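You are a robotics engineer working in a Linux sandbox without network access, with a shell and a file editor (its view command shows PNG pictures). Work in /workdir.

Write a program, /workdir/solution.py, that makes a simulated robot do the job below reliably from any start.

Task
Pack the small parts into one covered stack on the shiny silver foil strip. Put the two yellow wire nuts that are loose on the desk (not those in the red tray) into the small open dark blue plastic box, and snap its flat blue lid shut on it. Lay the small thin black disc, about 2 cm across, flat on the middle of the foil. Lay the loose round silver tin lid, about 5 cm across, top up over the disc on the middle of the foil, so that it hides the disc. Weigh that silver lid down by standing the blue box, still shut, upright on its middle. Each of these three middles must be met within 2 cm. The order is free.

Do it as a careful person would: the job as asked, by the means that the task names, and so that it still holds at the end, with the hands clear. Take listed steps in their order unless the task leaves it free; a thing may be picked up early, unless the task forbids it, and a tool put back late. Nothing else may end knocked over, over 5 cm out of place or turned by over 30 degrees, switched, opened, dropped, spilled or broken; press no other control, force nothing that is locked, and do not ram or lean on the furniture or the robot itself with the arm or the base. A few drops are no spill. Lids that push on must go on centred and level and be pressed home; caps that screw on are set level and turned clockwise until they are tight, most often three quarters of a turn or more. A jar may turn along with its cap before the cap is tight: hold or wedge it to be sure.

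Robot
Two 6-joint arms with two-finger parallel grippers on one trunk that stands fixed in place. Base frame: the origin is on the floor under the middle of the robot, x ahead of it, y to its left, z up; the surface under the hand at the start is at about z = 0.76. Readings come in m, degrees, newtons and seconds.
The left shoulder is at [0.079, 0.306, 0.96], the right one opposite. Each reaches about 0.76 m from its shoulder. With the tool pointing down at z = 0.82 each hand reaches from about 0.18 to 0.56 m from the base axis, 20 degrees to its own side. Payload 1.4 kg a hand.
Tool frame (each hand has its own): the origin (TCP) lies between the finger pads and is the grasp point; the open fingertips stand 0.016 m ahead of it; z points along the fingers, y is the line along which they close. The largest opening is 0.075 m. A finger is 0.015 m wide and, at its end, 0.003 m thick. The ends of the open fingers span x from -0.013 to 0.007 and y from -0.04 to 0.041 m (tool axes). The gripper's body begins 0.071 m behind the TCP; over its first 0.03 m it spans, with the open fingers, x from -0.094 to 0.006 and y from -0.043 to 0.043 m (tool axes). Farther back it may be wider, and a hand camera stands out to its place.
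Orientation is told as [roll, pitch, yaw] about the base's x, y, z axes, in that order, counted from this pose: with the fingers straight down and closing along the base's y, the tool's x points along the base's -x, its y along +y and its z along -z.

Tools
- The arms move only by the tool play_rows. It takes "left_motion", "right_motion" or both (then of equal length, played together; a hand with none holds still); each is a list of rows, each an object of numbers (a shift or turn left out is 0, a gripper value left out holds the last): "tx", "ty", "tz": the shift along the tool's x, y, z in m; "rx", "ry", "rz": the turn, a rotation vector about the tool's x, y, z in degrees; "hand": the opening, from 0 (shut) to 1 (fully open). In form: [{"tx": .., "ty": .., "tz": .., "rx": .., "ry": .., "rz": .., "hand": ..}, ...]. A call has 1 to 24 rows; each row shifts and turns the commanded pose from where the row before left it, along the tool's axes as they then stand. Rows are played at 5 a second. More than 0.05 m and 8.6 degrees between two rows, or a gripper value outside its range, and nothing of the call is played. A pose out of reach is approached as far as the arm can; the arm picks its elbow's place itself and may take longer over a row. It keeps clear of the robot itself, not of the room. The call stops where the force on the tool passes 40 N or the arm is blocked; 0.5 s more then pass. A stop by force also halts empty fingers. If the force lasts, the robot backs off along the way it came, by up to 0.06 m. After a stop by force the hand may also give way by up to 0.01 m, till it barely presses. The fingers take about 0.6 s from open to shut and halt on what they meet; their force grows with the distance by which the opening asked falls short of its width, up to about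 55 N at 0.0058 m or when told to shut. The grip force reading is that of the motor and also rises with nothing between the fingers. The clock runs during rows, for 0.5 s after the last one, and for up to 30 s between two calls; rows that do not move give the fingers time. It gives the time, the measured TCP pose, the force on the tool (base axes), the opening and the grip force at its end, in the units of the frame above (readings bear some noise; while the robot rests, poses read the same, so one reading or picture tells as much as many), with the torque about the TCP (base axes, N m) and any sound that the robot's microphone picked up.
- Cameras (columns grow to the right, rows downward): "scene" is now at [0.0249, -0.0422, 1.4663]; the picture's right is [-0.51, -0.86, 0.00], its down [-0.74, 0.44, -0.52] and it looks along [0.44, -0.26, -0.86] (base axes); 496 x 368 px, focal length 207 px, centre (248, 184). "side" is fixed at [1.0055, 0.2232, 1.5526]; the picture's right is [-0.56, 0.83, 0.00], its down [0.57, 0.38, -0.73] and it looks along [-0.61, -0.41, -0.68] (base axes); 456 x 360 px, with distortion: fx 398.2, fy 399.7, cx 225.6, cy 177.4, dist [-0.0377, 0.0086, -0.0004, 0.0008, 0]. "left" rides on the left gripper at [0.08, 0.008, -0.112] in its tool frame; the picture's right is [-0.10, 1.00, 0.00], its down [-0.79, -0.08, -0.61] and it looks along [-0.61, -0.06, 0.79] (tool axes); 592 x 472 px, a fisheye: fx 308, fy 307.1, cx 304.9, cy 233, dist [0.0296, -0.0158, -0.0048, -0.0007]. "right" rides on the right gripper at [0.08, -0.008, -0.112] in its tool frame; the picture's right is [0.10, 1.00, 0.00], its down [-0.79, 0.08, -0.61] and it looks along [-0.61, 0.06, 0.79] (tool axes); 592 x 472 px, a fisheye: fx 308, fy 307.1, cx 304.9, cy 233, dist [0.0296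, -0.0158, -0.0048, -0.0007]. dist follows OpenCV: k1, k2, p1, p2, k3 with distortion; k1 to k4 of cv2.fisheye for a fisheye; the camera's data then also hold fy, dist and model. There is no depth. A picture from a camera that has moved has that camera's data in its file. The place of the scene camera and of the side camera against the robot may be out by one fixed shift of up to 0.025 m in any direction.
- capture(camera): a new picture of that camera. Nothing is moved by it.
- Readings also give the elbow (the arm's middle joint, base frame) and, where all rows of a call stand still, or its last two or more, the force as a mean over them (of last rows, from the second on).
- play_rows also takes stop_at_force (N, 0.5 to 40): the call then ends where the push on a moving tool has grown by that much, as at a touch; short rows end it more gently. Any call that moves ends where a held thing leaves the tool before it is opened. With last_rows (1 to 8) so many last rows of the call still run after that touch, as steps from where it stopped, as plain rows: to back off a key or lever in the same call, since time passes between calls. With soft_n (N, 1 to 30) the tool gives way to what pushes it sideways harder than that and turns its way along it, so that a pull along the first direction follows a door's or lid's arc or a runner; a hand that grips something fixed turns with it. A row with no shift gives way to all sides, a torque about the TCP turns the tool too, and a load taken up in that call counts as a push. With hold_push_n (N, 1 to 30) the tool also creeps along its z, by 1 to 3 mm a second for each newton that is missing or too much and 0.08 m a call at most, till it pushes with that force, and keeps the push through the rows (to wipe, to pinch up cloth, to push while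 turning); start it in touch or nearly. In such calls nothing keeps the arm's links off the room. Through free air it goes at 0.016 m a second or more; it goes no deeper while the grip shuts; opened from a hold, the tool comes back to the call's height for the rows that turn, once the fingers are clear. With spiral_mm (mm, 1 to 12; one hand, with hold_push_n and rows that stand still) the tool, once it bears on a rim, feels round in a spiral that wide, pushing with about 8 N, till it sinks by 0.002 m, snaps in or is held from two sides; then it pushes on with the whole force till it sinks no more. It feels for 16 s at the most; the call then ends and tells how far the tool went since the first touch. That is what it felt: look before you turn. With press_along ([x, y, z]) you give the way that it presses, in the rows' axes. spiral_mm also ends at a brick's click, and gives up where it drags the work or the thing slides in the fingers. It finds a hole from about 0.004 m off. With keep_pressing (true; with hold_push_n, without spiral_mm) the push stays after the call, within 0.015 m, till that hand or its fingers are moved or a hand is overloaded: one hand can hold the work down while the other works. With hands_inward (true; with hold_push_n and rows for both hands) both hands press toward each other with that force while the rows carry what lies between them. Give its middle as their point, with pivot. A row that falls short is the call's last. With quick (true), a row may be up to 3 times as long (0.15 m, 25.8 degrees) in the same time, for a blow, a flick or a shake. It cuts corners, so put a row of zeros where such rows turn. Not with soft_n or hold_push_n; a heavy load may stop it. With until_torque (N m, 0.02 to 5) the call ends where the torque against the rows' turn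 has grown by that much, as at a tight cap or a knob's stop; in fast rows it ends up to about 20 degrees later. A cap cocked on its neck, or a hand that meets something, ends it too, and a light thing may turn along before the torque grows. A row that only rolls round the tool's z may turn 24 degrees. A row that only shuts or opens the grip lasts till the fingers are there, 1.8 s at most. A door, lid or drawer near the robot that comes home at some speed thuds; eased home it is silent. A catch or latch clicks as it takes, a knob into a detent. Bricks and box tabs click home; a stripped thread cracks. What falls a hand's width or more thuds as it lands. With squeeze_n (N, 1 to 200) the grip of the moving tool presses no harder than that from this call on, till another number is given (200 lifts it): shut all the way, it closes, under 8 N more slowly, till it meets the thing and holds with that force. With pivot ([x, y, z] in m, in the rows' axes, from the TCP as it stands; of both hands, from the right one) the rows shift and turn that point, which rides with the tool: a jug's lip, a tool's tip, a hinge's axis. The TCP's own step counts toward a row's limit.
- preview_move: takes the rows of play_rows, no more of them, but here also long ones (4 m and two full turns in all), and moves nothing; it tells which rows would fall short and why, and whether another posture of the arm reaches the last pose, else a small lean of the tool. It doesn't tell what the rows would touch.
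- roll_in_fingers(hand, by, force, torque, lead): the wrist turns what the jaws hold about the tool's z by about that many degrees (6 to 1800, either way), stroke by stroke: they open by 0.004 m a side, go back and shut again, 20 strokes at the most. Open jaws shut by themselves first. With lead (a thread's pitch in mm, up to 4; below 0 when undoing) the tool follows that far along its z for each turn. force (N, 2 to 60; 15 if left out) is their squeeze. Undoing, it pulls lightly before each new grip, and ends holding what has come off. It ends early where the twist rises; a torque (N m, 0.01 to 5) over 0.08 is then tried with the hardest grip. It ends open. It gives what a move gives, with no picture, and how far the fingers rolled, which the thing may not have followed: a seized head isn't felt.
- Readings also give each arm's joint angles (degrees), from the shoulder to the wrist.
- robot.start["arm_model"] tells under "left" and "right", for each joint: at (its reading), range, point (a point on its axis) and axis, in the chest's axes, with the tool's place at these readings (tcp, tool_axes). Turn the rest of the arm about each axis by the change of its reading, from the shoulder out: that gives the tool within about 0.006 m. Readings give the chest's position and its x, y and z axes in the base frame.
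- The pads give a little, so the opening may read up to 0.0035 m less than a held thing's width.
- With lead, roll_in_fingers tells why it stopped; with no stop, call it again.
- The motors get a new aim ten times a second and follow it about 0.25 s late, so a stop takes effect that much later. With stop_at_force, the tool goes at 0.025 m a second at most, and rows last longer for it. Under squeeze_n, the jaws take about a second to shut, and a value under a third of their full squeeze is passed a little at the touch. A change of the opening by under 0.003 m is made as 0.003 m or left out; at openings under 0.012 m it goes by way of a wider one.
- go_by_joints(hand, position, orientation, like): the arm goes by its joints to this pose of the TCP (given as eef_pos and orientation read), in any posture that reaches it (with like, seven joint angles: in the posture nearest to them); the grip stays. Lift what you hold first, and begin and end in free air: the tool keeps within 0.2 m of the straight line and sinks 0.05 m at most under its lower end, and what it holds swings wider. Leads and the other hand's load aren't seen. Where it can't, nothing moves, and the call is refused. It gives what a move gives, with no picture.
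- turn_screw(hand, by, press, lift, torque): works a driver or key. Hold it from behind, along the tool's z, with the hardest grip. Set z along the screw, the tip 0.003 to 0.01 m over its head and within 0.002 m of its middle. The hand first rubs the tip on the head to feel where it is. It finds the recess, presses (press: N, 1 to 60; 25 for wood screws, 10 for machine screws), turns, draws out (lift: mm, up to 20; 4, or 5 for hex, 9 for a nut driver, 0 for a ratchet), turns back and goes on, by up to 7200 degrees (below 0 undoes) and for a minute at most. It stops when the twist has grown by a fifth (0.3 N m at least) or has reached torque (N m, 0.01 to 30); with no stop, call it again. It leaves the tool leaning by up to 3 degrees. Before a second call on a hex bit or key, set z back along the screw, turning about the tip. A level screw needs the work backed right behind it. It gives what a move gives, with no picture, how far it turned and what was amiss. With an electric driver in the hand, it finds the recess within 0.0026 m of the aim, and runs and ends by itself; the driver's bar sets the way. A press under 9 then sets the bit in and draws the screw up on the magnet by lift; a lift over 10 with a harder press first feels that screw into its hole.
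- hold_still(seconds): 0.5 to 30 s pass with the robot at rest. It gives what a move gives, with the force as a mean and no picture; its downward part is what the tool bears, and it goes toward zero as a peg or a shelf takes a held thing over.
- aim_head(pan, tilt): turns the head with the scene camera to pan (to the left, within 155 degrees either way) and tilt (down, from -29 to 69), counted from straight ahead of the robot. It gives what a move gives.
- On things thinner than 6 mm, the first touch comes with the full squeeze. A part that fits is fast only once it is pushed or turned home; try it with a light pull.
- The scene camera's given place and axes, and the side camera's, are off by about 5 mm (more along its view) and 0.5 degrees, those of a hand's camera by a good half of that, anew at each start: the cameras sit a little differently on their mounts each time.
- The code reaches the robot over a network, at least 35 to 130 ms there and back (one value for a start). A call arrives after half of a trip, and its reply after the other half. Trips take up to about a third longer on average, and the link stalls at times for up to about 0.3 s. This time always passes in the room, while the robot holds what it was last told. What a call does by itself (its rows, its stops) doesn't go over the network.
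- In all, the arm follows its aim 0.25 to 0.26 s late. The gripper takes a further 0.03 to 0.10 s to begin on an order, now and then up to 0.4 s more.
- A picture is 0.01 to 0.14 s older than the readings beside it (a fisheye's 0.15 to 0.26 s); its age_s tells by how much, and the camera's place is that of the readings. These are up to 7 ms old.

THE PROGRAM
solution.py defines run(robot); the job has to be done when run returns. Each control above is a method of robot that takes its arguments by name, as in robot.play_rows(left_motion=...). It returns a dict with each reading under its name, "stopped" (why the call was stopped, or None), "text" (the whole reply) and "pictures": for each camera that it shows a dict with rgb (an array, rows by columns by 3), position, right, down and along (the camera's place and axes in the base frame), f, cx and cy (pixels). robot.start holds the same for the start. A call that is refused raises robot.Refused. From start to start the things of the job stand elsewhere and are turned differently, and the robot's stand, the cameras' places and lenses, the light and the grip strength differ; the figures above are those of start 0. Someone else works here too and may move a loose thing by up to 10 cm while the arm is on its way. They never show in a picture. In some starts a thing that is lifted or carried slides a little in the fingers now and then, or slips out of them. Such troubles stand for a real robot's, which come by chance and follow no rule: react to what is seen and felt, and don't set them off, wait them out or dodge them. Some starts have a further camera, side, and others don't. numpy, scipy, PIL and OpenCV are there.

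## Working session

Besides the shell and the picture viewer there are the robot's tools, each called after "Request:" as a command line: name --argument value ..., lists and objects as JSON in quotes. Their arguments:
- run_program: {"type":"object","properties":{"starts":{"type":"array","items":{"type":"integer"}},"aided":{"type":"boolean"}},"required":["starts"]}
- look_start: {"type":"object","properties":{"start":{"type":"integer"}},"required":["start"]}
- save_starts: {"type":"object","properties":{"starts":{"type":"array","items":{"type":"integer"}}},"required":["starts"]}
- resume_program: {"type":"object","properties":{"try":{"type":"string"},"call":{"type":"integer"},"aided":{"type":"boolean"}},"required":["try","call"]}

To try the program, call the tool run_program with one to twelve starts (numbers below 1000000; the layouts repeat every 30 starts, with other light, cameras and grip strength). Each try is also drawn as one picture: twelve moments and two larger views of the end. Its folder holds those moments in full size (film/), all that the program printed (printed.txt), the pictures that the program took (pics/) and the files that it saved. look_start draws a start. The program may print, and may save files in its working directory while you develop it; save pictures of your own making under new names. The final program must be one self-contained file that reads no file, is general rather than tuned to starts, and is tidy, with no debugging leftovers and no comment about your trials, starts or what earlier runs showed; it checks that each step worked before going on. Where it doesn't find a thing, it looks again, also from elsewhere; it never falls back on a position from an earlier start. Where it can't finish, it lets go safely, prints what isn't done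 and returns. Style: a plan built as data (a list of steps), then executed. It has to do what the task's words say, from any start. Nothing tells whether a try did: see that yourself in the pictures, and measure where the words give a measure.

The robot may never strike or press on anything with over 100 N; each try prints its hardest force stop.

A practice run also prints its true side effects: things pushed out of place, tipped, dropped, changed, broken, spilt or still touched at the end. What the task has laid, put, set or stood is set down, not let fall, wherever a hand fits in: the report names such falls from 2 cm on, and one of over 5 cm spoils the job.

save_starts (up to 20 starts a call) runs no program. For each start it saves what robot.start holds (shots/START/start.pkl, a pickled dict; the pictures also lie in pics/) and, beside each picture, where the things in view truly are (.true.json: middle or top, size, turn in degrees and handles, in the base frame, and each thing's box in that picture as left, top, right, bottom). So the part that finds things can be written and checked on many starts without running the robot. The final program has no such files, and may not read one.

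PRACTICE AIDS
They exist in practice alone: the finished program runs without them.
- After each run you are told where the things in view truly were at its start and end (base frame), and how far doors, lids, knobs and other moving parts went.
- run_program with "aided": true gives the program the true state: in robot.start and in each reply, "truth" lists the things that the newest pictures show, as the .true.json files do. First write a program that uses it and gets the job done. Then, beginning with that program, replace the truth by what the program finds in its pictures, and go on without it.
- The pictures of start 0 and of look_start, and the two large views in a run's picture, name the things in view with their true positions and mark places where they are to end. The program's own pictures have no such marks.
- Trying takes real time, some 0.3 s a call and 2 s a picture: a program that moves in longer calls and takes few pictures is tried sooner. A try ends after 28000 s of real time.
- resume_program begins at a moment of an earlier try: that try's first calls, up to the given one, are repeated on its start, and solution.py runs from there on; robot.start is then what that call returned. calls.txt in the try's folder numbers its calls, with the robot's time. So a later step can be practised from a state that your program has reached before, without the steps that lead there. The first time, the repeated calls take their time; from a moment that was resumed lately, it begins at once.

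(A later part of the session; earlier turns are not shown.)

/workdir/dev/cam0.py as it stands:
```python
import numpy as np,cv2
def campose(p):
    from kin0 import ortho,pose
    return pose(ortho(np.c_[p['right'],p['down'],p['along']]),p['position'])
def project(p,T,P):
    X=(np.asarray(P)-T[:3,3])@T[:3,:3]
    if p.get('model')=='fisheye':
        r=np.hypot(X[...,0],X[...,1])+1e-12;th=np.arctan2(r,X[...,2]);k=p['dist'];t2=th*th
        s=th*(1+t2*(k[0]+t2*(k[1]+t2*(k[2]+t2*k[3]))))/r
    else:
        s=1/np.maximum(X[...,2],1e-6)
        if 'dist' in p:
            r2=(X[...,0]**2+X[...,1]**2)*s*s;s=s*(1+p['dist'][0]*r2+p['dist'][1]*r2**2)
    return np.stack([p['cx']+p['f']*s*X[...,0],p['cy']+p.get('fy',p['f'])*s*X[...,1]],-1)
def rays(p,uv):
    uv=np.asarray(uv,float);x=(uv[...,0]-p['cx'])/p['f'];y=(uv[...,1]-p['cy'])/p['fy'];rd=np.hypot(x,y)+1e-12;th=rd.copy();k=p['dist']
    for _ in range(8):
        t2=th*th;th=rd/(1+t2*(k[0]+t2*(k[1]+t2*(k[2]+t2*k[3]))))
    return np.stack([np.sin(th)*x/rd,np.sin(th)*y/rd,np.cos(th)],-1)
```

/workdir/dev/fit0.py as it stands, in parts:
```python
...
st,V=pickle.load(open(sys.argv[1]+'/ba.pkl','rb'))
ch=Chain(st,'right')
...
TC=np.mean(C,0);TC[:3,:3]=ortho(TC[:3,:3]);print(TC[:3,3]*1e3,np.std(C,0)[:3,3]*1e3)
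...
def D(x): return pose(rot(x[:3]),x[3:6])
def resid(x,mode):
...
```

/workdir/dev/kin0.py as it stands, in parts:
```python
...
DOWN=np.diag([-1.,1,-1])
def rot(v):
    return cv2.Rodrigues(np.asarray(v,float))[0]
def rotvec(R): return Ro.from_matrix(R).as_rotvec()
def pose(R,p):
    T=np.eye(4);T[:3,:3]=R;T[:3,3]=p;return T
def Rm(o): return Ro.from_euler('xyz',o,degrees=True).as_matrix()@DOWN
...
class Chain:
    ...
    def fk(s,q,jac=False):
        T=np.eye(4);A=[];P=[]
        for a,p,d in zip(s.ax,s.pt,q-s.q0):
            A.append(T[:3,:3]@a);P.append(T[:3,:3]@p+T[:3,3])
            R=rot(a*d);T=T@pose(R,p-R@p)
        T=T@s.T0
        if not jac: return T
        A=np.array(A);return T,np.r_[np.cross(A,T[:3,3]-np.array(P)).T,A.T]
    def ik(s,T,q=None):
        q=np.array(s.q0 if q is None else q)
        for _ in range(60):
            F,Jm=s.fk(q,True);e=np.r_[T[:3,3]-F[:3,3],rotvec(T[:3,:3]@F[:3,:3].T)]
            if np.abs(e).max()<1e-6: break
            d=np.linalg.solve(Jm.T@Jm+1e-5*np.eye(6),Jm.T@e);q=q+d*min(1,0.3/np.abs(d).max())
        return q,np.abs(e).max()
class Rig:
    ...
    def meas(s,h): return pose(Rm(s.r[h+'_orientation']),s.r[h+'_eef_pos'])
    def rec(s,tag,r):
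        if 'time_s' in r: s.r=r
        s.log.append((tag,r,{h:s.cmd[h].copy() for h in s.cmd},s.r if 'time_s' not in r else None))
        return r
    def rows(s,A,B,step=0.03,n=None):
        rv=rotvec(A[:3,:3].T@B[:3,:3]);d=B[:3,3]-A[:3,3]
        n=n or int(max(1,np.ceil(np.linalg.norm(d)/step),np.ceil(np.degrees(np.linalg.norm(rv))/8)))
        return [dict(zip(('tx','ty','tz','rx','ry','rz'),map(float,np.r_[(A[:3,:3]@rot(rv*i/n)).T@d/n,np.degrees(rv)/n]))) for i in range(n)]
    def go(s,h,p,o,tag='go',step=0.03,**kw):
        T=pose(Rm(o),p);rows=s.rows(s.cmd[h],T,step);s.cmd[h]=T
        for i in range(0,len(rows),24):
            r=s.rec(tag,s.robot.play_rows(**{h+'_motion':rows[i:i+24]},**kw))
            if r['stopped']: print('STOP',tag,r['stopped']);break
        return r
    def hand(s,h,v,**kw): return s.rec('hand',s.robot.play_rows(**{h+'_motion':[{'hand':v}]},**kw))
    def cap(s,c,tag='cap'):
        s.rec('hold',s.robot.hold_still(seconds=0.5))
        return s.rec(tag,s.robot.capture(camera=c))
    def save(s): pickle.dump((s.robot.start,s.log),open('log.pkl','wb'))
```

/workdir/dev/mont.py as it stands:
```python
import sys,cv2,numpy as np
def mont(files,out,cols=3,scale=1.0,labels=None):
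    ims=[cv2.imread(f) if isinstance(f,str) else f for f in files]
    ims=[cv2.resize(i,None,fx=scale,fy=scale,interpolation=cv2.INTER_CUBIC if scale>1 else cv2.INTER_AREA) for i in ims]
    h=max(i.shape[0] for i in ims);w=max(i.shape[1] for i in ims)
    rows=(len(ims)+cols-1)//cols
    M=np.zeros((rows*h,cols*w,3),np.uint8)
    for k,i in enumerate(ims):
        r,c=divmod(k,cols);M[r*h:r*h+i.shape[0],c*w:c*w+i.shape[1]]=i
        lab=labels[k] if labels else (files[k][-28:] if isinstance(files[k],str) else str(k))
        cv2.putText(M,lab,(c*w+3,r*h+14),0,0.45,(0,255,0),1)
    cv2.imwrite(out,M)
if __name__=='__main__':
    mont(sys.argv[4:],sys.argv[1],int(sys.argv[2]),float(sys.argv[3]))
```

View /workdir/view/a.png

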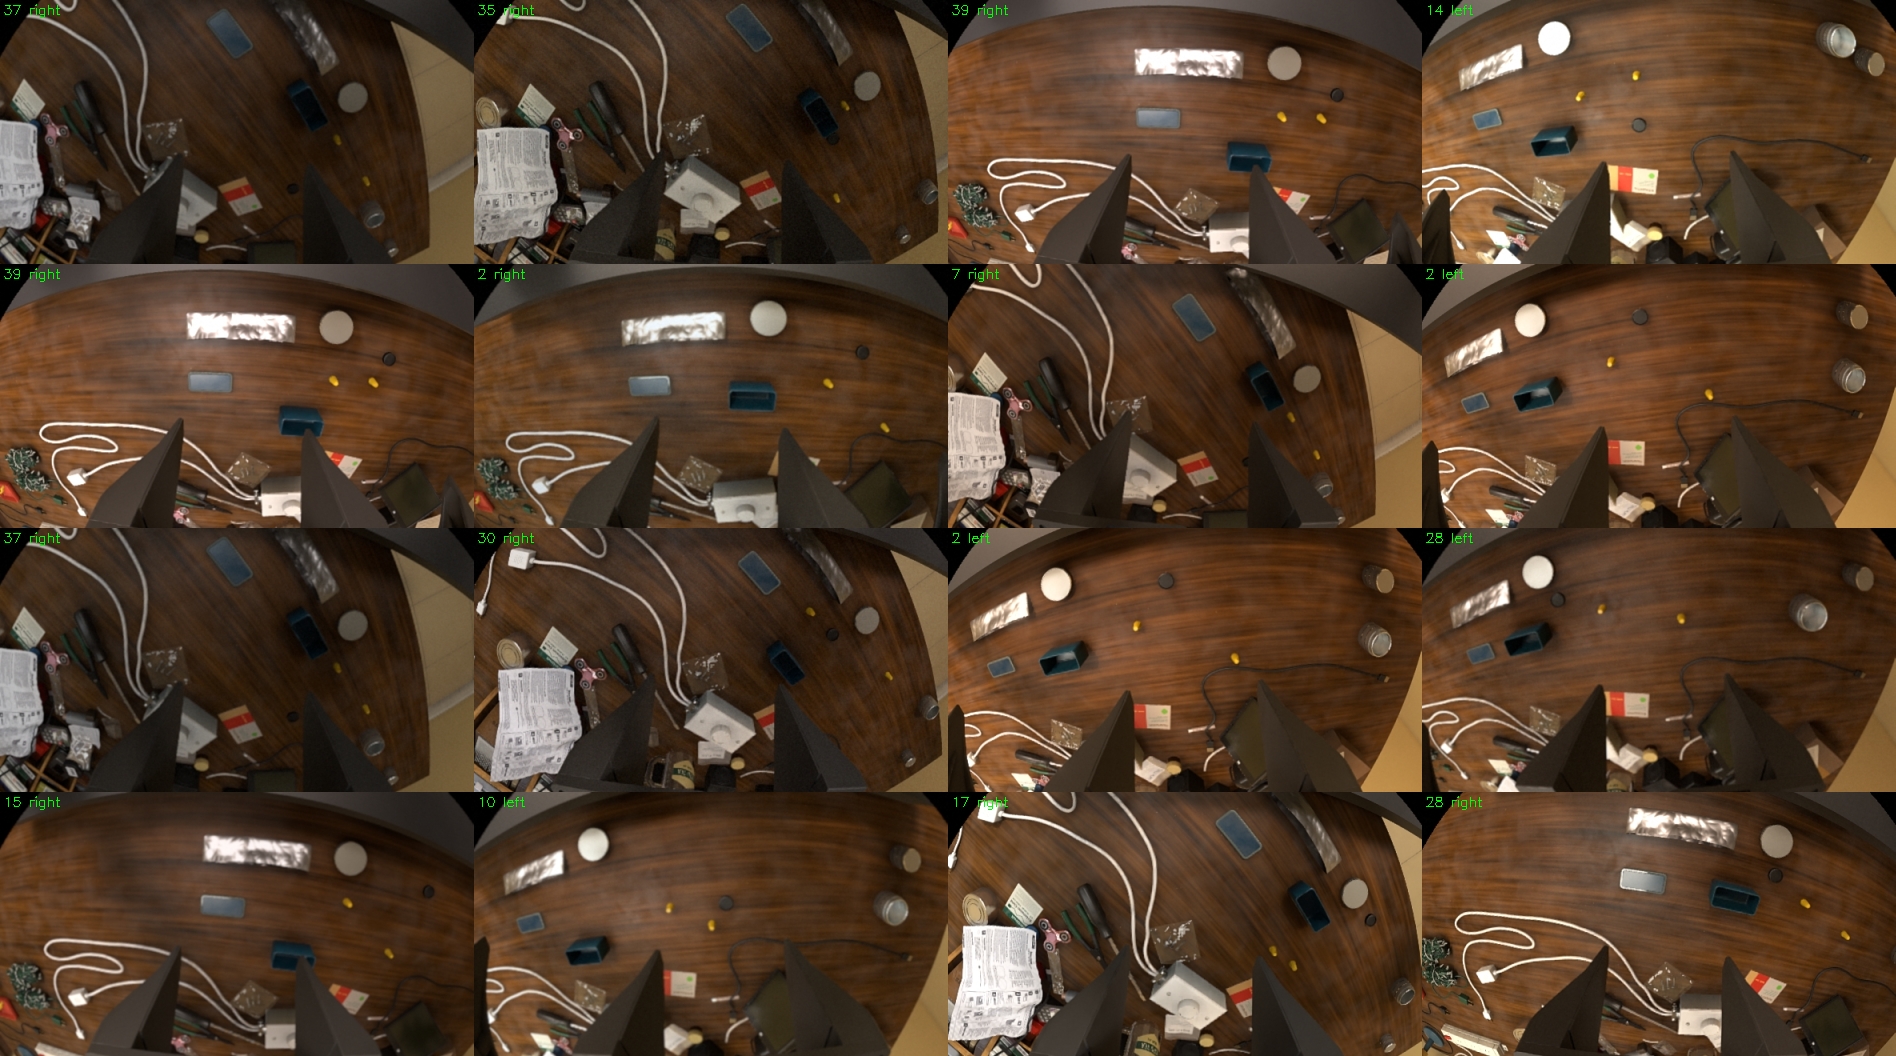

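```bash
cd /workdir; cat > dev/fit1.py <<'E'
exec(open('dev/fit0.py').read().split("for mode in")[0])
from cam0 import *
pr=np.r_[[.02,.02,.1,.1],[0.06]*6,[0.006]*3,[0.003]*3,[0.02]*6,[0.2]*6,[0.05]*6]
x=least_squares(lambda x:np.r_[(resid(x,'b')/[.15,.15,.15,.5,.5,.5]).ravel(),x/pr],np.zeros(34),loss='soft_l1',x_scale=pr).x
T={t['name']:t for t in st['truth']}
def model(v,x): return ch.fk(v['q']+x[4:10]+x[16:22]*np.clip(v['lag']/np.radians(0.2),-1,1))@TC@D(x[10:16])
obs=[]
for n,z,r in [('lens cap',.763,.018),('blue pill box lid',.764,.042),('wide screw tin lid',.766,.034)]:
    c=np.array(T[n]['centre']);E=[]
    for v in V:
        gx,gy=np.meshgrid(np.arange(-r,r,.0004),np.arange(-r,r,.0004),indexing='ij')
        uv=project(v['p'],model(v,x),np.stack([gx+c[0],gy+c[1],0*gx+z],-1)).astype('float32')
        if uv.min()<5 or uv[...,0].max()>585 or uv[...,1].max()>190: continue
        f=cv2.remap(cv2.GaussianBlur(v['p']['rgb'],(0,0),1),uv[...,0],uv[...,1],cv2.INTER_LINEAR).astype(float)+2
        m=(np.log(f[...,0]/f[...,2])<(0.42 if n=='lens cap' else 0.28))
        E.append([gx[m].mean(),gy[m].mean()])
    print(n,len(E),np.median(E,0)*1e3,np.std(E,0)*1e3,'angle',np.degrees(np.cross(np.r_[c[:2]-[.06,-.3],0],np.r_[np.median(E,0),0])[2]/np.sum((c[:2]-[.06,-.3])**2)))
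print(list(x[4:10].round(5)),list(x[16:22].round(5)),list(x[10:16].round(5)))
for p in ([.32,-.18,.78],[.33,-.03,.8],[.3,.09,.78]):
    q,_=ch.ik(pose(DOWN,p));print((ch.fk(q+x[4:10])[:3,3]-p)*1e3)
E
python3 dev/fit1.py runs/005_start2 | sed 's/np.float64//g'
```

```text
[  79.83   -8.07 -111.89] [0.2  0.23 0.14]
31
lens cap 7 [-3.33  1.56] [0.59 1.01] angle 0.43861197538658603
blue pill box lid 7 [-8.09  1.13] [1.26 0.92] angle 0.8842350841616867
wide screw tin lid 5 [-4.57  2.18] [1.34 1.04] angle 0.8743380478956017
[(-0.02199), (0.00921), (-0.00304), (0.05083), (-0.00675), (0.09405)] [(-0.00272), (-0.00065), (0.00023), (-0.00017), (0.00346), (-0.0006)] [(0.00038), (0.00037), (0.00211), (-0.0021), (-5e-05), (0.00152)]
[-9.3  -4.91  0.49]
[-4.24 -8.97 -0.62]
[  0.12 -10.79  -1.61]
```

```bash
cd /workdir; cat > dev/rig1.py <<'E'
DQ=np.array([-0.02199-0.0113,0.00921,-0.00304,0.05083,-0.00675,0.09405])
LAGP=np.radians([0.18,0.5,0.5,0.2,0.3,0.3]);LAGN=np.radians([0.18,0.8,0.28,0.42,0.35,0.3])
class R2(Rig):
    h='right'
    def q(s): return s.ch[s.h].ik(s.meas(s.h),np.radians(s.r[s.h+'_joint angles'])[J])[0]
    def true(s): return s.ch[s.h].fk(s.q()+DQ)
    def play(s,T,tag='go',step=0.03,n=None,**kw):
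        h=s.h;A=s.cmd[h];rows=s.rows(A,T,step,n);s.cmd[h]=T
        r=s.rec(tag,s.robot.play_rows(**{h+'_motion':rows},**kw))
        if r['stopped']:
            d=T[:3,3]-A[:3,3];f=np.clip((s.meas(h)[:3,3]-A[:3,3])@d/max(d@d,1e-12),0,1)
            s.cmd[h]=pose(A[:3,:3]@rot(f*rotvec(A[:3,:3].T@T[:3,:3])),A[:3,3]+f*d)
        return r
    def qm(s,p,o): return s.ch[s.h].ik(pose(Rm(o),p),s.q())[0]-DQ
    def to(s,p,o,**kw):
        qt=s.qm(p,o);e=qt-s.q();k=np.tanh(e/np.radians(0.3))
        return s.play(s.ch[s.h].fk(qt+np.where(e>0,LAGP,LAGN)*k),**kw)
    def fine(s,p,o,tol=0.0005,n=8):
        ch=s.ch[s.h];qt=s.qm(p,o);s.to(p,o);hist=[]
        for i in range(n):
            err=s.true()[:3,3]-p;hist.append(tuple((err*1e3).round(1).tolist()))
            if np.hypot(*err[:2])<tol and abs(err[2])<2*tol: break
            q=s.q();qc=ch.ik(s.cmd[s.h],q)[0];e=qt-q;lag=qc-q
            edge=np.where(e>0,np.maximum(lag,0.7*LAGP),np.minimum(lag,-0.7*LAGN))
            qc=np.where(np.abs(e)>np.radians(0.05),q+edge+0.8*e,qc)
            s.play(ch.fk(qc),tag='fine')
        s.note('fine',hist)
    def note(s,*a): print(*a,file=open('notes.txt','a'))
    def st(s,tag,names=()):
        T=s.true();r=s.r
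        s.note(tag,r['time_s'],'tcp',T[:3,3].round(4),'F',r[s.h+'_force'],'w',r[s.h+'_gripper_width'],r[s.h+'_gripper_force'],(r['stopped'] or '')[:70],{k:v for k,v in r.items() if 'sound' in k or 'hear' in k})
        for t in r.get('truth',[]):
            if t['name'] in names: s.note('    ',{k:v for k,v in t.items() if k not in('size',)})
    def touch(s,dz,f=4,step=0.003):
        T=s.cmd[s.h].copy();T[2,3]-=dz;return s.play(T,'touch',step=max(step,dz/23),stop_at_force=f)
    def lift(s,dz,step=0.02):
        T=s.cmd[s.h].copy();T[2,3]+=dz;return s.play(T,'lift',step=step)
    def look(s,tag,names,side=False):
        s.cap(s.h,tag);tr=s.log[-1][1].get('truth');s.r=dict(s.r,truth=tr);s.st(tag,names)
        if side: s.rec(tag+'_side',s.robot.capture(camera='side'))
E
cat > dev/exp3.py <<'E'
def run(robot):
    g=R2(robot);T={t['name']:np.array(t['centre']) for t in robot.start['truth']}
    NUT,BOX,LID,DISC,TIN,FOIL='yellow wire nut','blue pill box','blue pill box lid','lens cap','wide screw tin lid','antistatic bag'
    P=lambda c,z:np.array([c[0],c[1],z])
    def pick(c,o,opening,name,sq,up=0.001):
        g.hand('right',opening/0.075)
        g.to(P(c,0.87),o);g.to(P(c,0.82),o);g.fine(P(c,0.80),o);g.fine(P(c,0.786),o,n=3)
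        g.touch(0.02,3);g.st('touched')
        g.look('down '+name,[name])
        g.hand('right',0,squeeze_n=sq);g.st('shut')
        g.lift(0.03,0.01);g.lift(0.06);g.look('lifted '+name,[name])
    try:
        g.go('left',[0.28,0.42,0.99],[0,0,0])
        o=[0,0,0];c=[0.308,0.09]
        g.hand('right',0.4);g.to(P(c,0.87),o);g.fine(P(c,0.81),o);g.fine(P(c,0.785),o);g.look('nut down',[NUT])
        g.hand('right',0,squeeze_n=10);g.st('shut');g.lift(0.08);g.look('nut lifted',[NUT])
        b=T[BOX];g.to(P(b,0.86),o);g.fine(P(b,0.835),o);g.look('nut over',[NUT,BOX]);g.fine(P(b,0.815),o);g.fine(P(b,0.806),o);g.look('nut in',[NUT,BOX],1)
        g.hand('right',0.22);g.st('released');g.lift(0.05);g.look('nut out',[NUT,BOX])
        pick(T[LID],o,0.075,LID,20)
        g.to(P(b,0.86),o);g.fine(P(b,0.84),o);g.look('lid over',[LID,BOX]);g.fine(P(b,0.826),o);g.look('lid near',[LID,BOX])
        g.touch(0.02,4);g.look('lid touch',[LID,BOX],1)
        for k in range(3):
            r=g.rec('press',robot.play_rows(right_motion=[{'tz':0}]*5,hold_push_n=[8,15,25][k]));g.st('press');g.note(r['text'][-260:]);g.look('lid pressed',[LID,BOX])
        g.hand('right',1);g.cmd['right']=g.meas('right');g.lift(0.07);g.look('lid left',[LID,BOX])
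        f=T[FOIL]
        pick(T[DISC],[0,0,30],0.045,DISC,15)
        g.to(P(f,0.87),o);g.fine(P(f,0.81),o);g.look('disc over',[DISC,FOIL]);g.touch(0.045,4);g.st('touched');g.look('disc on',[DISC,FOIL],1)
        g.hand('right',0.4);g.look('disc free',[DISC,FOIL]);g.lift(0.03,0.005);g.lift(0.05);g.look('disc left',[DISC,FOIL],1)
        pick(T[TIN],o,0.075,TIN,20)
        g.to(P(f,0.87),o);g.fine(P(f,0.81),o);g.look('tin over',[DISC,FOIL,TIN]);g.touch(0.045,4);g.st('touched');g.look('tin on',[DISC,FOIL,TIN],1)
        g.hand('right',0.8);g.look('tin free',[DISC,FOIL,TIN]);g.lift(0.03,0.005);g.lift(0.05);g.look('tin left',[DISC,FOIL,TIN],1)
    finally:
        g.save()
E
cat dev/kin0.py dev/rig1.py dev/exp3.py > solution.py
```

```text
(no output)
```

Request:
run_program --starts '[2]' --aided true

```text
start 2: the program ran to its end; ended at 204 s after 203 calls; force stops 1, the hardest at 40 N; side effects: none; picture: runs/006_start2/film.png
truly, at the start (base frame, m): yellow wire nut middle [0.378, 0.223, 0.769], turned 170.0 degrees; blue pill box middle [0.328, -0.029, 0.781], turned -90.0 degrees; yellow wire nut middle [0.308, 0.09, 0.769], turned -122.0 degrees; lens cap middle [0.253, 0.14, 0.763], turned -18.0 degrees; antistatic bag middle [0.234, -0.14, 0.767], its own corners [[0.213, -0.066, 0.761], [0.217, -0.214, 0.76], [0.254, -0.212, 0.771], [0.25, -0.067, 0.774]], 100% lying open; wide screw tin lid middle [0.22, -0.01, 0.765], turned -90.0 degrees; blue pill box lid middle [0.32, -0.18, 0.763], turned -90.0 degrees; black patch cable middle [0.433, 0.291, 0.763]; loyalty card middle [0.474, 0.064, 0.76], turned -101.0 degrees; desk display middle [0.516, 0.245, 0.81], turned -34.0 degrees; plastic vial middle [0.513, 0.158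, 0.764], turned -86.0 degrees; screw bag middle [0.495, -0.111, 0.765], its own corners [[0.448, -0.125, 0.765], [0.509, -0.158, 0.764], [0.54, -0.099, 0.765], [0.481, -0.067, 0.766]], 100% lying open; white dimmer knob middle [0.542, -0.024, 0.814], turned to -0.0 degrees (shut 0.0, open 300.0); white dimmer middle [0.542, -0.024, 0.793], turned -82.0 degrees; narrow screw tin lid middle [0.25, 0.45, 0.793], turned -90.0 degrees; white metal box middle [0.543, -0.032, 0.78], turned -82.0 degrees
truly, at the end (base frame, m): yellow wire nut middle [0.378, 0.223, 0.769], turned 170.0 degrees; blue pill box middle [0.329, -0.164, 0.781], turned -89.0 degrees; yellow wire nut middle [0.334, -0.184, 0.773], turned -122.0 degrees; lens cap middle [0.325, 0.149, 0.763], turned -4.0 degrees; antistatic bag middle [0.225, -0.159, 0.768], its own corners [[0.203, -0.085, 0.761], [0.207, -0.234, 0.76], [0.244, -0.232, 0.771], [0.24, -0.087, 0.774]], 100% lying open; wide screw tin lid middle [0.22, -0.01, 0.765], turned -90.0 degrees; blue pill box lid middle [0.324, -0.229, 0.763], turned -89.0 degrees; narrow screw tin lid middle [0.25, 0.45, 0.793], turned -90.0 degrees; narrow screw tin middle [0.25, 0.45, 0.777], turned -90.0 degrees; wide screw tin middle [0.353, 0.463, 0.779], turned -48.0 degrees; screw bag middle [0.495, -0.111, 0.765], its own corners [[0.448, -0.125, 0.765], [0.509, -0.158, 0.764], [0.54, -0.099, 0.765], [0.481, -0.067, 0.766]], 100% lying open; patch cable plug middle [0.441, 0.525, 0.763], turned 165.0 degrees; black patch cable middle [0.433, 0.291, 0.763]; extension cord middle [0.51, -0.266, 0.766]; loyalty card middle [0.474, 0.064, 0.76], turned -101.0 degrees; white dimmer knob middle [0.542, -0.024, 0.814], turned to -0.0 degrees (shut 0.0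, open 300.0)
truly, parts that move: white dimmer knob turns from 0 (shut) to 300 (open) degrees: -0 at the start, -0 to -0 on the way, -0 at the end; second plate screw turns from 1080 (shut) to 0 (open) degrees: 1080 at the start, 1080 to 1080 on the way, 1080 at the end
```

```bash
cd /workdir; cut -c1-230 runs/006_start2/notes.txt | sed "s/'name': //;s/'centre': //;s/'foot_top_z': //;s/yellow wire //" | head -64
cat > dev/show.py <<'E'
import pickle,sys,cv2,re
sys.path.insert(0,'dev')
from mont import mont
st,L=pickle.load(open(sys.argv[1]+'/log.pkl','rb'))
pat=sys.argv[2];sc=float(sys.argv[3]) if len(sys.argv)>3 else 1
ims=[];labs=[]
for t,r,c,_ in L:
    if r.get('pictures') and re.search(pat,t):
        k,p=list(r['pictures'].items())[0];i=p['rgb'][...,::-1]
        i=i[60:330,150:470] if k!='side' else cv2.resize(i[90:225,160:320],None,fx=2,fy=2,interpolation=cv2.INTER_CUBIC)
        ims.append((255*(i/255.)**0.7).astype('uint8'));labs.append(t)
mont(ims,'view/a.png',int(sys.argv[4]) if len(sys.argv)>4 else 5,sc,labs)
E
python3 dev/show.py runs/006_start2 'nut|lid' 1
```

```text
fine [(-0.0, 0.2, 0.5)]
fine [(0.7, -0.8, 0.2), (2.6, 0.8, -0.0), (-0.7, -0.5, -0.9), (-0.2, 0.1, 1.0)]
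nut down 11.2 tcp [0.3079 0.09   0.7859] F [0.1, 0.2, -0.9] w 0.0306 0.0  {}
     {'nut', [0.378, 0.223, 0.769], 'yaw': 170.0, 'tilt': 0, [0.76, 0.778]}
     {'nut', [0.308, 0.09, 0.769], 'yaw': -122.0, 'tilt': 0, [0.76, 0.778]}
shut 13.6 tcp [0.3079 0.0901 0.7861] F [-0.4, -1.0, -0.6] w 0.0075 30.3  {}
nut lifted 16.1 tcp [0.3086 0.0902 0.8606] F [-0.3, 0.3, -2.3] w 0.0075 29.7  {}
     {'nut', [0.378, 0.223, 0.769], 'yaw': 170.0, 'tilt': 0, [0.76, 0.778]}
     {'nut', [0.308, 0.09, 0.844], 'yaw': -122.0, 'tilt': 0, [0.835, 0.853]}
fine [(0.2, -0.3, -0.1)]
nut over 20.0 tcp [ 0.3281 -0.0294  0.8349] F [-0.1, -1.4, 0.8] w 0.0075 30.7  {}
     {'nut', [0.378, 0.223, 0.769], 'yaw': 170.0, 'tilt': 0, [0.76, 0.778]}
     {'blue pill box', [0.328, -0.029, 0.781], 'yaw': -90.0, 'tilt': 0, [0.76, 0.802]}
     {'nut', [0.33, -0.028, 0.82], 'yaw': -122.0, 'tilt': 0, [0.811, 0.829]}
fine [(0.9, -0.2, 1.7), (0.5, 0.0, 1.7), (0.3, 0.5, 1.8), (0.3, 0.4, 1.5), (0.7, 0.1, 1.9), (0.4, 0.5, 1.6), (0.3, 0.3, 2.8), (0.1, 0.5, 2.0)]
fine [(0.2, 0.5, 10.3), (0.4, 0.3, 9.7), (0.2, 0.5, 9.3), (0.3, 0.7, 8.2), (0.4, 0.9, 7.8), (0.2, 1.0, 7.6), (0.2, 1.1, 7.2), (0.3, 1.3, 6.5)]
nut in 36.0 tcp [ 0.3284 -0.0274  0.8121] F [-1.3, -2.5, 28.0] w 0.0075 30.0  {}
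     {'nut', [0.378, 0.223, 0.769], 'yaw': 170.0, 'tilt': 0, [0.76, 0.778]}
     {'blue pill box', [0.328, -0.027, 0.781], 'yaw': -90.0, 'tilt': 1, [0.76, 0.802]}
     {'nut', [0.331, -0.026, 0.801], 'yaw': -122.0, 'tilt': 1, [0.792, 0.81]}
released 37.0 tcp [ 0.3287 -0.0253  0.8119] F [-0.4, -1.7, 28.1] w 0.0167 0.7  {}
nut out 39.3 tcp [ 0.3286 -0.0253  0.8161] F [3.2, 1.4, 7.0] w 0.0165 0.1  {}
     {'nut', [0.378, 0.223, 0.769], 'yaw': 170.0, 'tilt': 0, [0.76, 0.778]}
     {'blue pill box', [0.329, -0.028, 0.781], 'yaw': -90.0, 'tilt': 0, [0.76, 0.802]}
     {'nut', [0.334, -0.034, 0.773], 'yaw': -127.0, 'tilt': 0, [0.764, 0.782]}
fine [(-0.3, 0.7, 15.2), (-0.2, 1.2, 13.4), (-0.4, 1.5, 12.5), (-2.2, 1.7, 9.1), (-3.9, 1.3, 7.5), (-13.4, 1.5, 15.2), (-12.3, 2.0, 14.4), (-11.5, 2.2, 13.5)]
fine [(-6.6, 5.3, 41.1), (1.5, 3.9, 28.0), (1.0, 4.5, 26.2)]
touched 56.0 tcp [ 0.3107 -0.176   0.8144] F [-0.8, -2.0, 5.3] w 0.0746 0.1 stopped in row 3 (right hand): the force on the tool changed by as muc {}
down blue pill box lid 57.1 tcp [ 0.311  -0.1759  0.8144] F [-2.0, -1.7, 4.3] w 0.0748 0.0  {}
     {'blue pill box lid', [0.32, -0.18, 0.763], 'yaw': -90.0, 'tilt': 0, [0.76, 0.766]}
shut 62.5 tcp [ 0.3187 -0.1752  0.8081] F [-0.8, 0.1, 1.6] w 0.0 0.0  {}
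lifted blue pill box lid 66.4 tcp [ 0.3177 -0.1906  0.8903] F [0.1, 1.2, -2.7] w 0.0 0.0  {}
     {'blue pill box lid', [0.32, -0.18, 0.763], 'yaw': -90.0, 'tilt': 0, [0.76, 0.766]}
fine [(8.8, -4.2, 118.7), (-18.9, -3.9, 33.0), (34.1, 8.4, 21.9), (-34.9, -42.9, 16.4), (-24.9, 8.0, 10.8), (-6.0, 0.7, 4.0), (20.0, 20.1, 16.4), (-4.2, -18.9, 98.6)]
lid over 79.6 tcp [ 0.3128 -0.0351  0.8766] F [-0.2, -0.2, 1.9] w 0.0 0.1  {}
     {'blue pill box', [0.323, -0.112, 0.781], 'yaw': -90.0, 'tilt': 0, [0.76, 0.802]}
     {'blue pill box lid', [0.32, -0.18, 0.763], 'yaw': -90.0, 'tilt': 0, [0.76, 0.766]}
fine [(10.6, 2.6, 119.6), (-15.9, -4.9, 35.6), (28.4, 10.0, 18.9), (-34.4, -43.6, 15.4), (-7.5, 24.5, 25.8), (-4.4, 3.4, 3.1), (6.0, -7.4, 2.1), (5.1, -3.5, 0.7)]
lid near 90.5 tcp [ 0.3067 -0.0539  0.8484] F [-1.3, -1.2, 1.0] w 0.0 0.1  {}
     {'blue pill box', [0.323, -0.112, 0.781], 'yaw': -90.0, 'tilt': 0, [0.76, 0.802]}
     {'blue pill box lid', [0.32, -0.18, 0.763], 'yaw': -90.0, 'tilt': 0, [0.76, 0.766]}
lid touch 93.7 tcp [ 0.3075 -0.0503  0.8304] F [0.1, -0.7, 2.1] w 0.0 0.0  {}
     {'blue pill box', [0.323, -0.112, 0.781], 'yaw': -90.0, 'tilt': 0, [0.76, 0.802]}
     {'blue pill box lid', [0.32, -0.18, 0.763], 'yaw': -90.0, 'tilt': 0, [0.76, 0.766]}
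press 95.6 tcp [ 0.3061 -0.0513  0.8141] F [0.4, 0.6, 1.9] w 0.0 0.0  {}
: [0.201, -0.1691, 1.16]
right joints allow a turn about the tool's z of: [80.0, -160.0]
chest position: [-0.0001, -0.0002, 0.9601]
chest axes: [[1.0, 0.0, 0.0], [0.0, 1.0, 0.0], [0.0, 0.0, 1.0]]
head pan, tilt: [4.9, 61.9]
stops so far: 1, the hardest at 40 N
lid pressed 96.7 tcp [ 0.306  -0.0514  0.8141] F [0.0, 0.2, 2.3] w 0.0 0.1  {}
     {'blue pill box', [0.323, -0.112, 0.781], 'yaw': -90.0, 'tilt': 0, [0.76, 0.802]}
     {'blue pill box lid', [0.32, -0.18, 0.763], 'yaw': -90.0, 'tilt': 0, [0.76, 0.766]}
press 98.4 tcp [ 0.3033 -0.0539  0.7835] F [-0.1, 0.2, 3.1] w 0.0 0.0  {}
[0.2081, -0.1629, 1.152]
right joints allow a turn about the tool's z of: [80.0, -160.0]
chest position: [-0.0001, -0.0002, 0.9601]
chest axes: [[1.0, 0.0, 0.0], [0.0, 1.0, 0.0], [0.0, 0.0, 1.0]]
head pan, tilt: [4.9, 61.9]
stops so far: 1, the hardest at 40 N
lid pressed 99.5 tcp [ 0.3032 -0.0539  0.7835] F [0.1, -0.8, 1.3] w 0.0 0.1  {}
     {'blue pill box', [0.323, -0.112, 0.781], 'yaw': -90.0, 'tilt': 0, [0.76, 0.802]}
     {'blue pill box lid', [0.32, -0.18, 0.763], 'yaw': -90.0, 'tilt': 0, [0.76, 0.766]}
```

View /workdir/view/a.png

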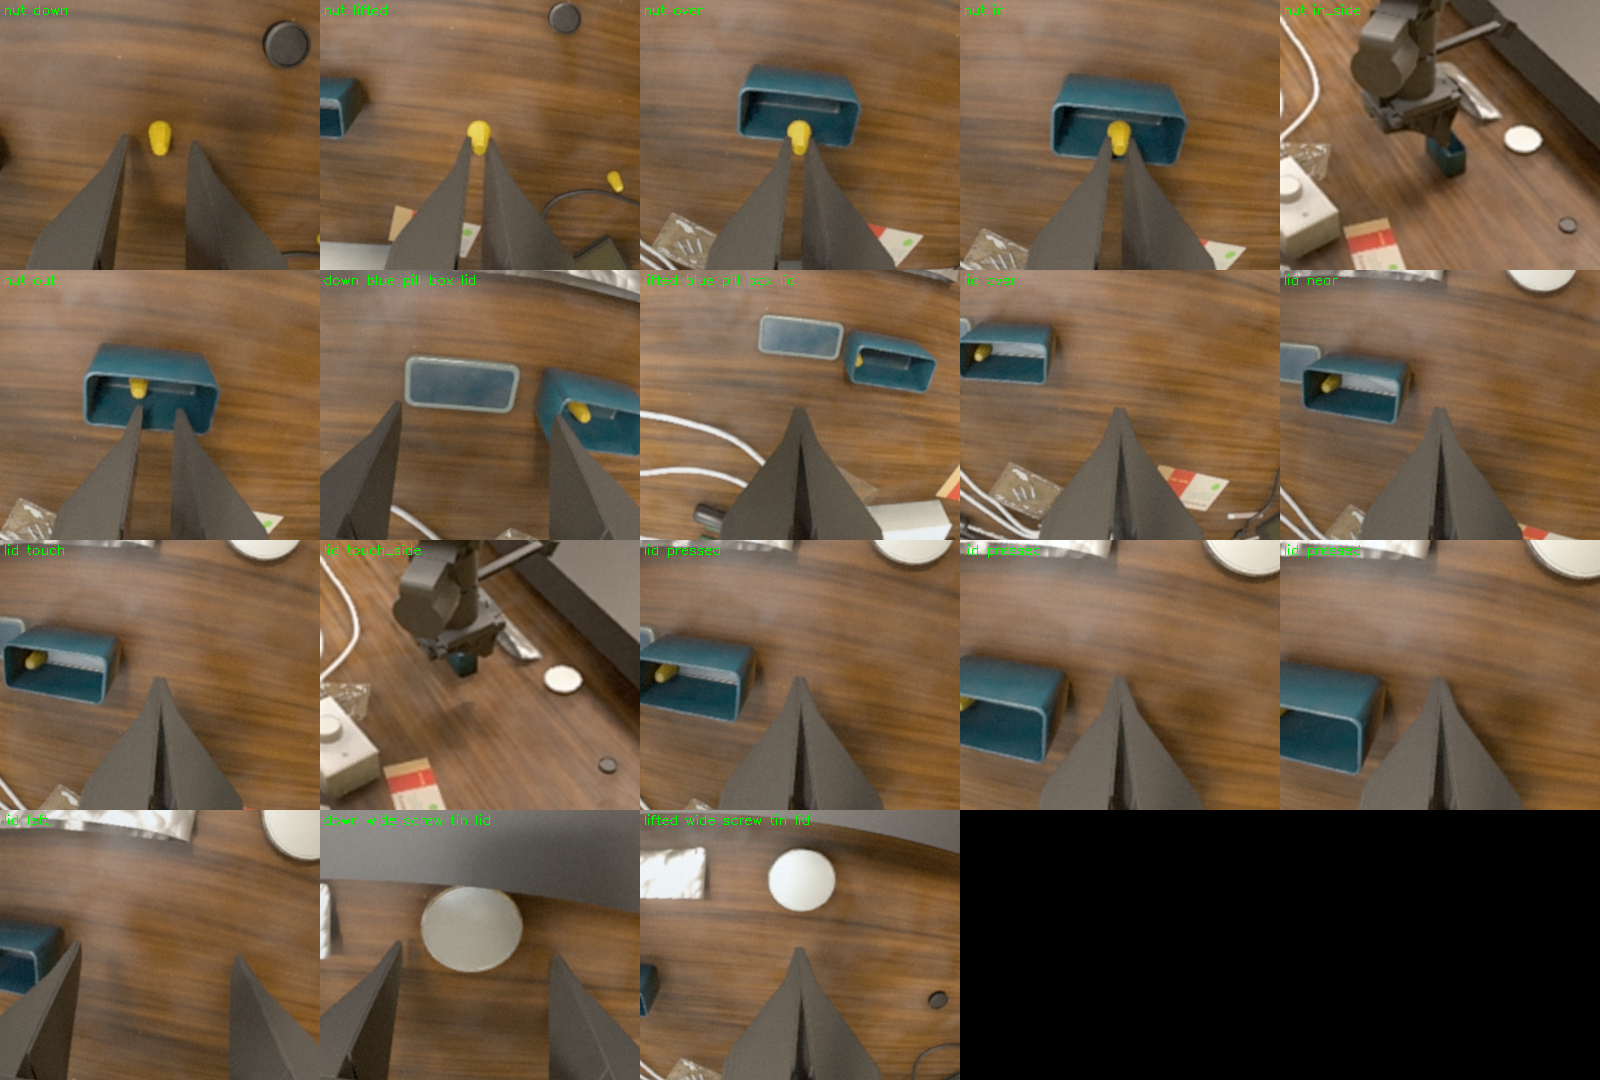

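```bash
cd /workdir; python3 - <<'E'
import pickle
st,L=pickle.load(open('runs/006_start2/log.pkl','rb'))
seen=set()
for i,(t,r,c,_) in enumerate(L):
    if r.get('stopped'): print(i+1,t,r['stopped'])
    for k in r:
        if k not in seen:
            seen.add(k)
            if k not in st: print('   new key',i+1,k,str(r[k])[:200])
E
python3 - <<'E'
s=open('/workdir/dev/rig1.py').read()
s=s.replace("""            s.cmd[h]=pose(A[:3,:3]@rot(f*rotvec(A[:3,:3].T@T[:3,:3])),A[:3,3]+f*d)
""","""            s.cmd[h]=pose(A[:3,:3]@rot(f*rotvec(A[:3,:3].T@T[:3,:3])),A[:3,3]+f*d)
            if 'as was asked' not in r['stopped']: raise RuntimeError(r['stopped'])
""")
s=s.replace("qc=np.where(np.abs(e)>np.radians(0.05),q+edge+0.8*e,qc)","qc=np.where(np.abs(e)>np.radians(0.05),q+np.clip(edge,-1.6*LAGN,1.6*LAGP)+0.8*e,qc)")
s+="""    def sync(s):
        r=s.r;h=s.h;s.cmd[h]=s.meas(h)
        r=s.rec('sync',s.robot.go_by_joints(hand=h,position=r[h+'_eef_pos'],orientation=r[h+'_orientation']));s.st('sync')
"""
open('/workdir/dev/rig1.py','w').write(s)
s=open('/workdir/dev/exp3.py').read()
s=s.replace("b=T[BOX];g.to(P(b,0.86),o);g.fine(P(b,0.835),o);g.look('nut over',[NUT,BOX]);g.fine(P(b,0.815),o);g.fine(P(b,0.806),o);g.look('nut in',[NUT,BOX],1)",
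"b=T[BOX];b2=b-[0.007,0,0];g.to(P(b2,0.86),o);g.fine(P(b2,0.835),o);g.touch(0.04,3);g.look('nut in',[NUT,BOX])")
s=s.replace("g.hand('right',1);g.cmd['right']=g.meas('right');g.lift(0.07)","g.hand('right',1);g.st('opened');g.lift(0.03,0.01);g.sync();g.lift(0.05)")
s=s.replace(";g.note(r['text'][-260:])",";g.note([l for l in r['text'].split('\\n')[15:] if not l.startswith(('right_','chest','head'))])")
s=s.replace("g.look('nut down',[NUT])","pass").replace(";g.look('nut lifted',[NUT])","")
open('/workdir/dev/exp3.py','w').write(s)
E
cat dev/kin0.py dev/rig1.py dev/exp3.py > solution.py
```

```text
   new key 1 left joints allow a turn about the tool's z of [90.0, -150.0]
   new key 2 left_mean force [-2.48, -1.5, -1.69]
   new key 2 right_mean force [-0.01, -0.38, -0.21]
   new key 2 right joints allow a turn about the tool's z of [70.0, -170.0]
   new key 10 taken 
52 fine stopped in row 1 (right hand): the force on the tool passed its limit at 40 N (the readings are from after the stop); the commanded pose is now the measured one
   new key 52 stops so far 1, the hardest at 40 N
   new key 52 stopped in row 1 (right hand) the force on the tool passed its limit at 40 N (the readings are from after the stop); the commanded pose is now the measured one
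60 touch stopped in row 3 (right hand): the force on the tool changed by as much as was asked; the commanded pose now lies on the row's line, as far along as the tool got
   new key 60 stopped in row 3 (right hand) the force on the tool changed by as much as was asked; the commanded pose now lies on the row's line, as far along as the tool got
124 touch stopped in row 3 (right hand): the force on the tool changed by as much as was asked; the commanded pose now lies on the row's line, as far along as the tool got
144 touch stopped in row 9 (right hand): the force on the tool changed by as much as was asked; the commanded pose now lies on the row's line, as far along as the tool got
   new key 144 stopped in row 9 (right hand) the force on the tool changed by as much as was asked; the commanded pose now lies on the row's line, as far along as the tool got
172 touch stopped in row 5 (right hand): the force on the tool changed by as much as was asked; the commanded pose now lies on the row's line, as far along as the tool got
   new key 172 stopped in row 5 (right hand) the force on the tool changed by as much as was asked; the commanded pose now lies on the row's line, as far along as the tool got
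192 touch stopped in row 9 (right hand): the force on the tool changed by as much as was asked; the commanded pose now lies on the row's line, as far along as the tool got
```

Request:
run_program --starts '[2]' --aided true

```text
start 2: the program ran to its end; ended at 181 s after 175 calls; force stops 0; side effects: blue box tipped; picture: runs/007_start2/film.png
truly, at the start (base frame, m): yellow wire nut middle [0.378, 0.223, 0.769], turned 170.0 degrees; blue pill box middle [0.328, -0.029, 0.781], turned -90.0 degrees; yellow wire nut middle [0.308, 0.09, 0.769], turned -122.0 degrees; lens cap middle [0.253, 0.14, 0.763], turned -18.0 degrees; antistatic bag middle [0.234, -0.14, 0.767], its own corners [[0.213, -0.066, 0.761], [0.217, -0.214, 0.76], [0.254, -0.212, 0.771], [0.25, -0.067, 0.774]], 100% lying open; wide screw tin lid middle [0.22, -0.01, 0.765], turned -90.0 degrees; blue pill box lid middle [0.32, -0.18, 0.763], turned -90.0 degrees; black patch cable middle [0.433, 0.291, 0.763]; loyalty card middle [0.474, 0.064, 0.76], turned -101.0 degrees; desk display middle [0.516, 0.245, 0.81], turned -34.0 degrees; plastic vial middle [0.513, 0.158, 0.764], turned -86.0 degrees; screw bag middle [0.495, -0.111, 0.765], its own corners [[0.448, -0.125, 0.765], [0.509, -0.158, 0.764], [0.54, -0.099, 0.765], [0.481, -0.067, 0.766]], 100% lying open; white dimmer knob middle [0.542, -0.024, 0.814], turned to -0.0 degrees (shut 0.0, open 300.0); white dimmer middle [0.542, -0.024, 0.793], turned -82.0 degrees; narrow screw tin lid middle [0.25, 0.45, 0.793], turned -90.0 degrees; white metal box middle [0.543, -0.032, 0.78], turned -82.0 degrees
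truly, at the end (base frame, m): yellow wire nut middle [0.378, 0.223, 0.769], turned 170.0 degrees; blue pill box middle [0.309, -0.041, 0.775], turned -109.0 degrees; yellow wire nut middle [0.301, -0.029, 0.772], turned 18.0 degrees; lens cap middle [0.253, 0.14, 0.763], turned -18.0 degrees; antistatic bag middle [0.227, -0.156, 0.768], its own corners [[0.208, -0.082, 0.761], [0.206, -0.23, 0.76], [0.244, -0.229, 0.771], [0.245, -0.084, 0.774]], 100% lying open; wide screw tin lid middle [0.218, -0.019, 0.765], turned -84.0 degrees; blue pill box lid middle [0.319, -0.175, 0.763], turned -89.0 degrees; narrow screw tin lid middle [0.25, 0.45, 0.793], turned -90.0 degrees; narrow screw tin middle [0.25, 0.45, 0.777], turned -90.0 degrees; wide screw tin middle [0.353, 0.463, 0.779], turned -48.0 degrees; screw bag middle [0.495, -0.111, 0.765], its own corners [[0.448, -0.125, 0.765], [0.509, -0.158, 0.764], [0.54, -0.099, 0.765], [0.481, -0.067, 0.766]], 100% lying open; patch cable plug middle [0.441, 0.525, 0.763], turned 165.0 degrees; black patch cable middle [0.433, 0.291, 0.763]; extension cord middle [0.51, -0.266, 0.766]; loyalty card middle [0.474, 0.064, 0.76], turned -101.0 degrees; white dimmer knob middle [0.542, -0.024, 0.814], turned to -0.0 degrees (shut 0.0, open 300.0)
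truly, parts that move: white dimmer knob turns from 0 (shut) to 300 (open) degrees: -0 at the start, -0 to -0 on the way, -0 at the end; second plate screw turns from 1080 (shut) to 0 (open) degrees: 1080 at the start, 1080 to 1080 on the way, 1080 at the end
```

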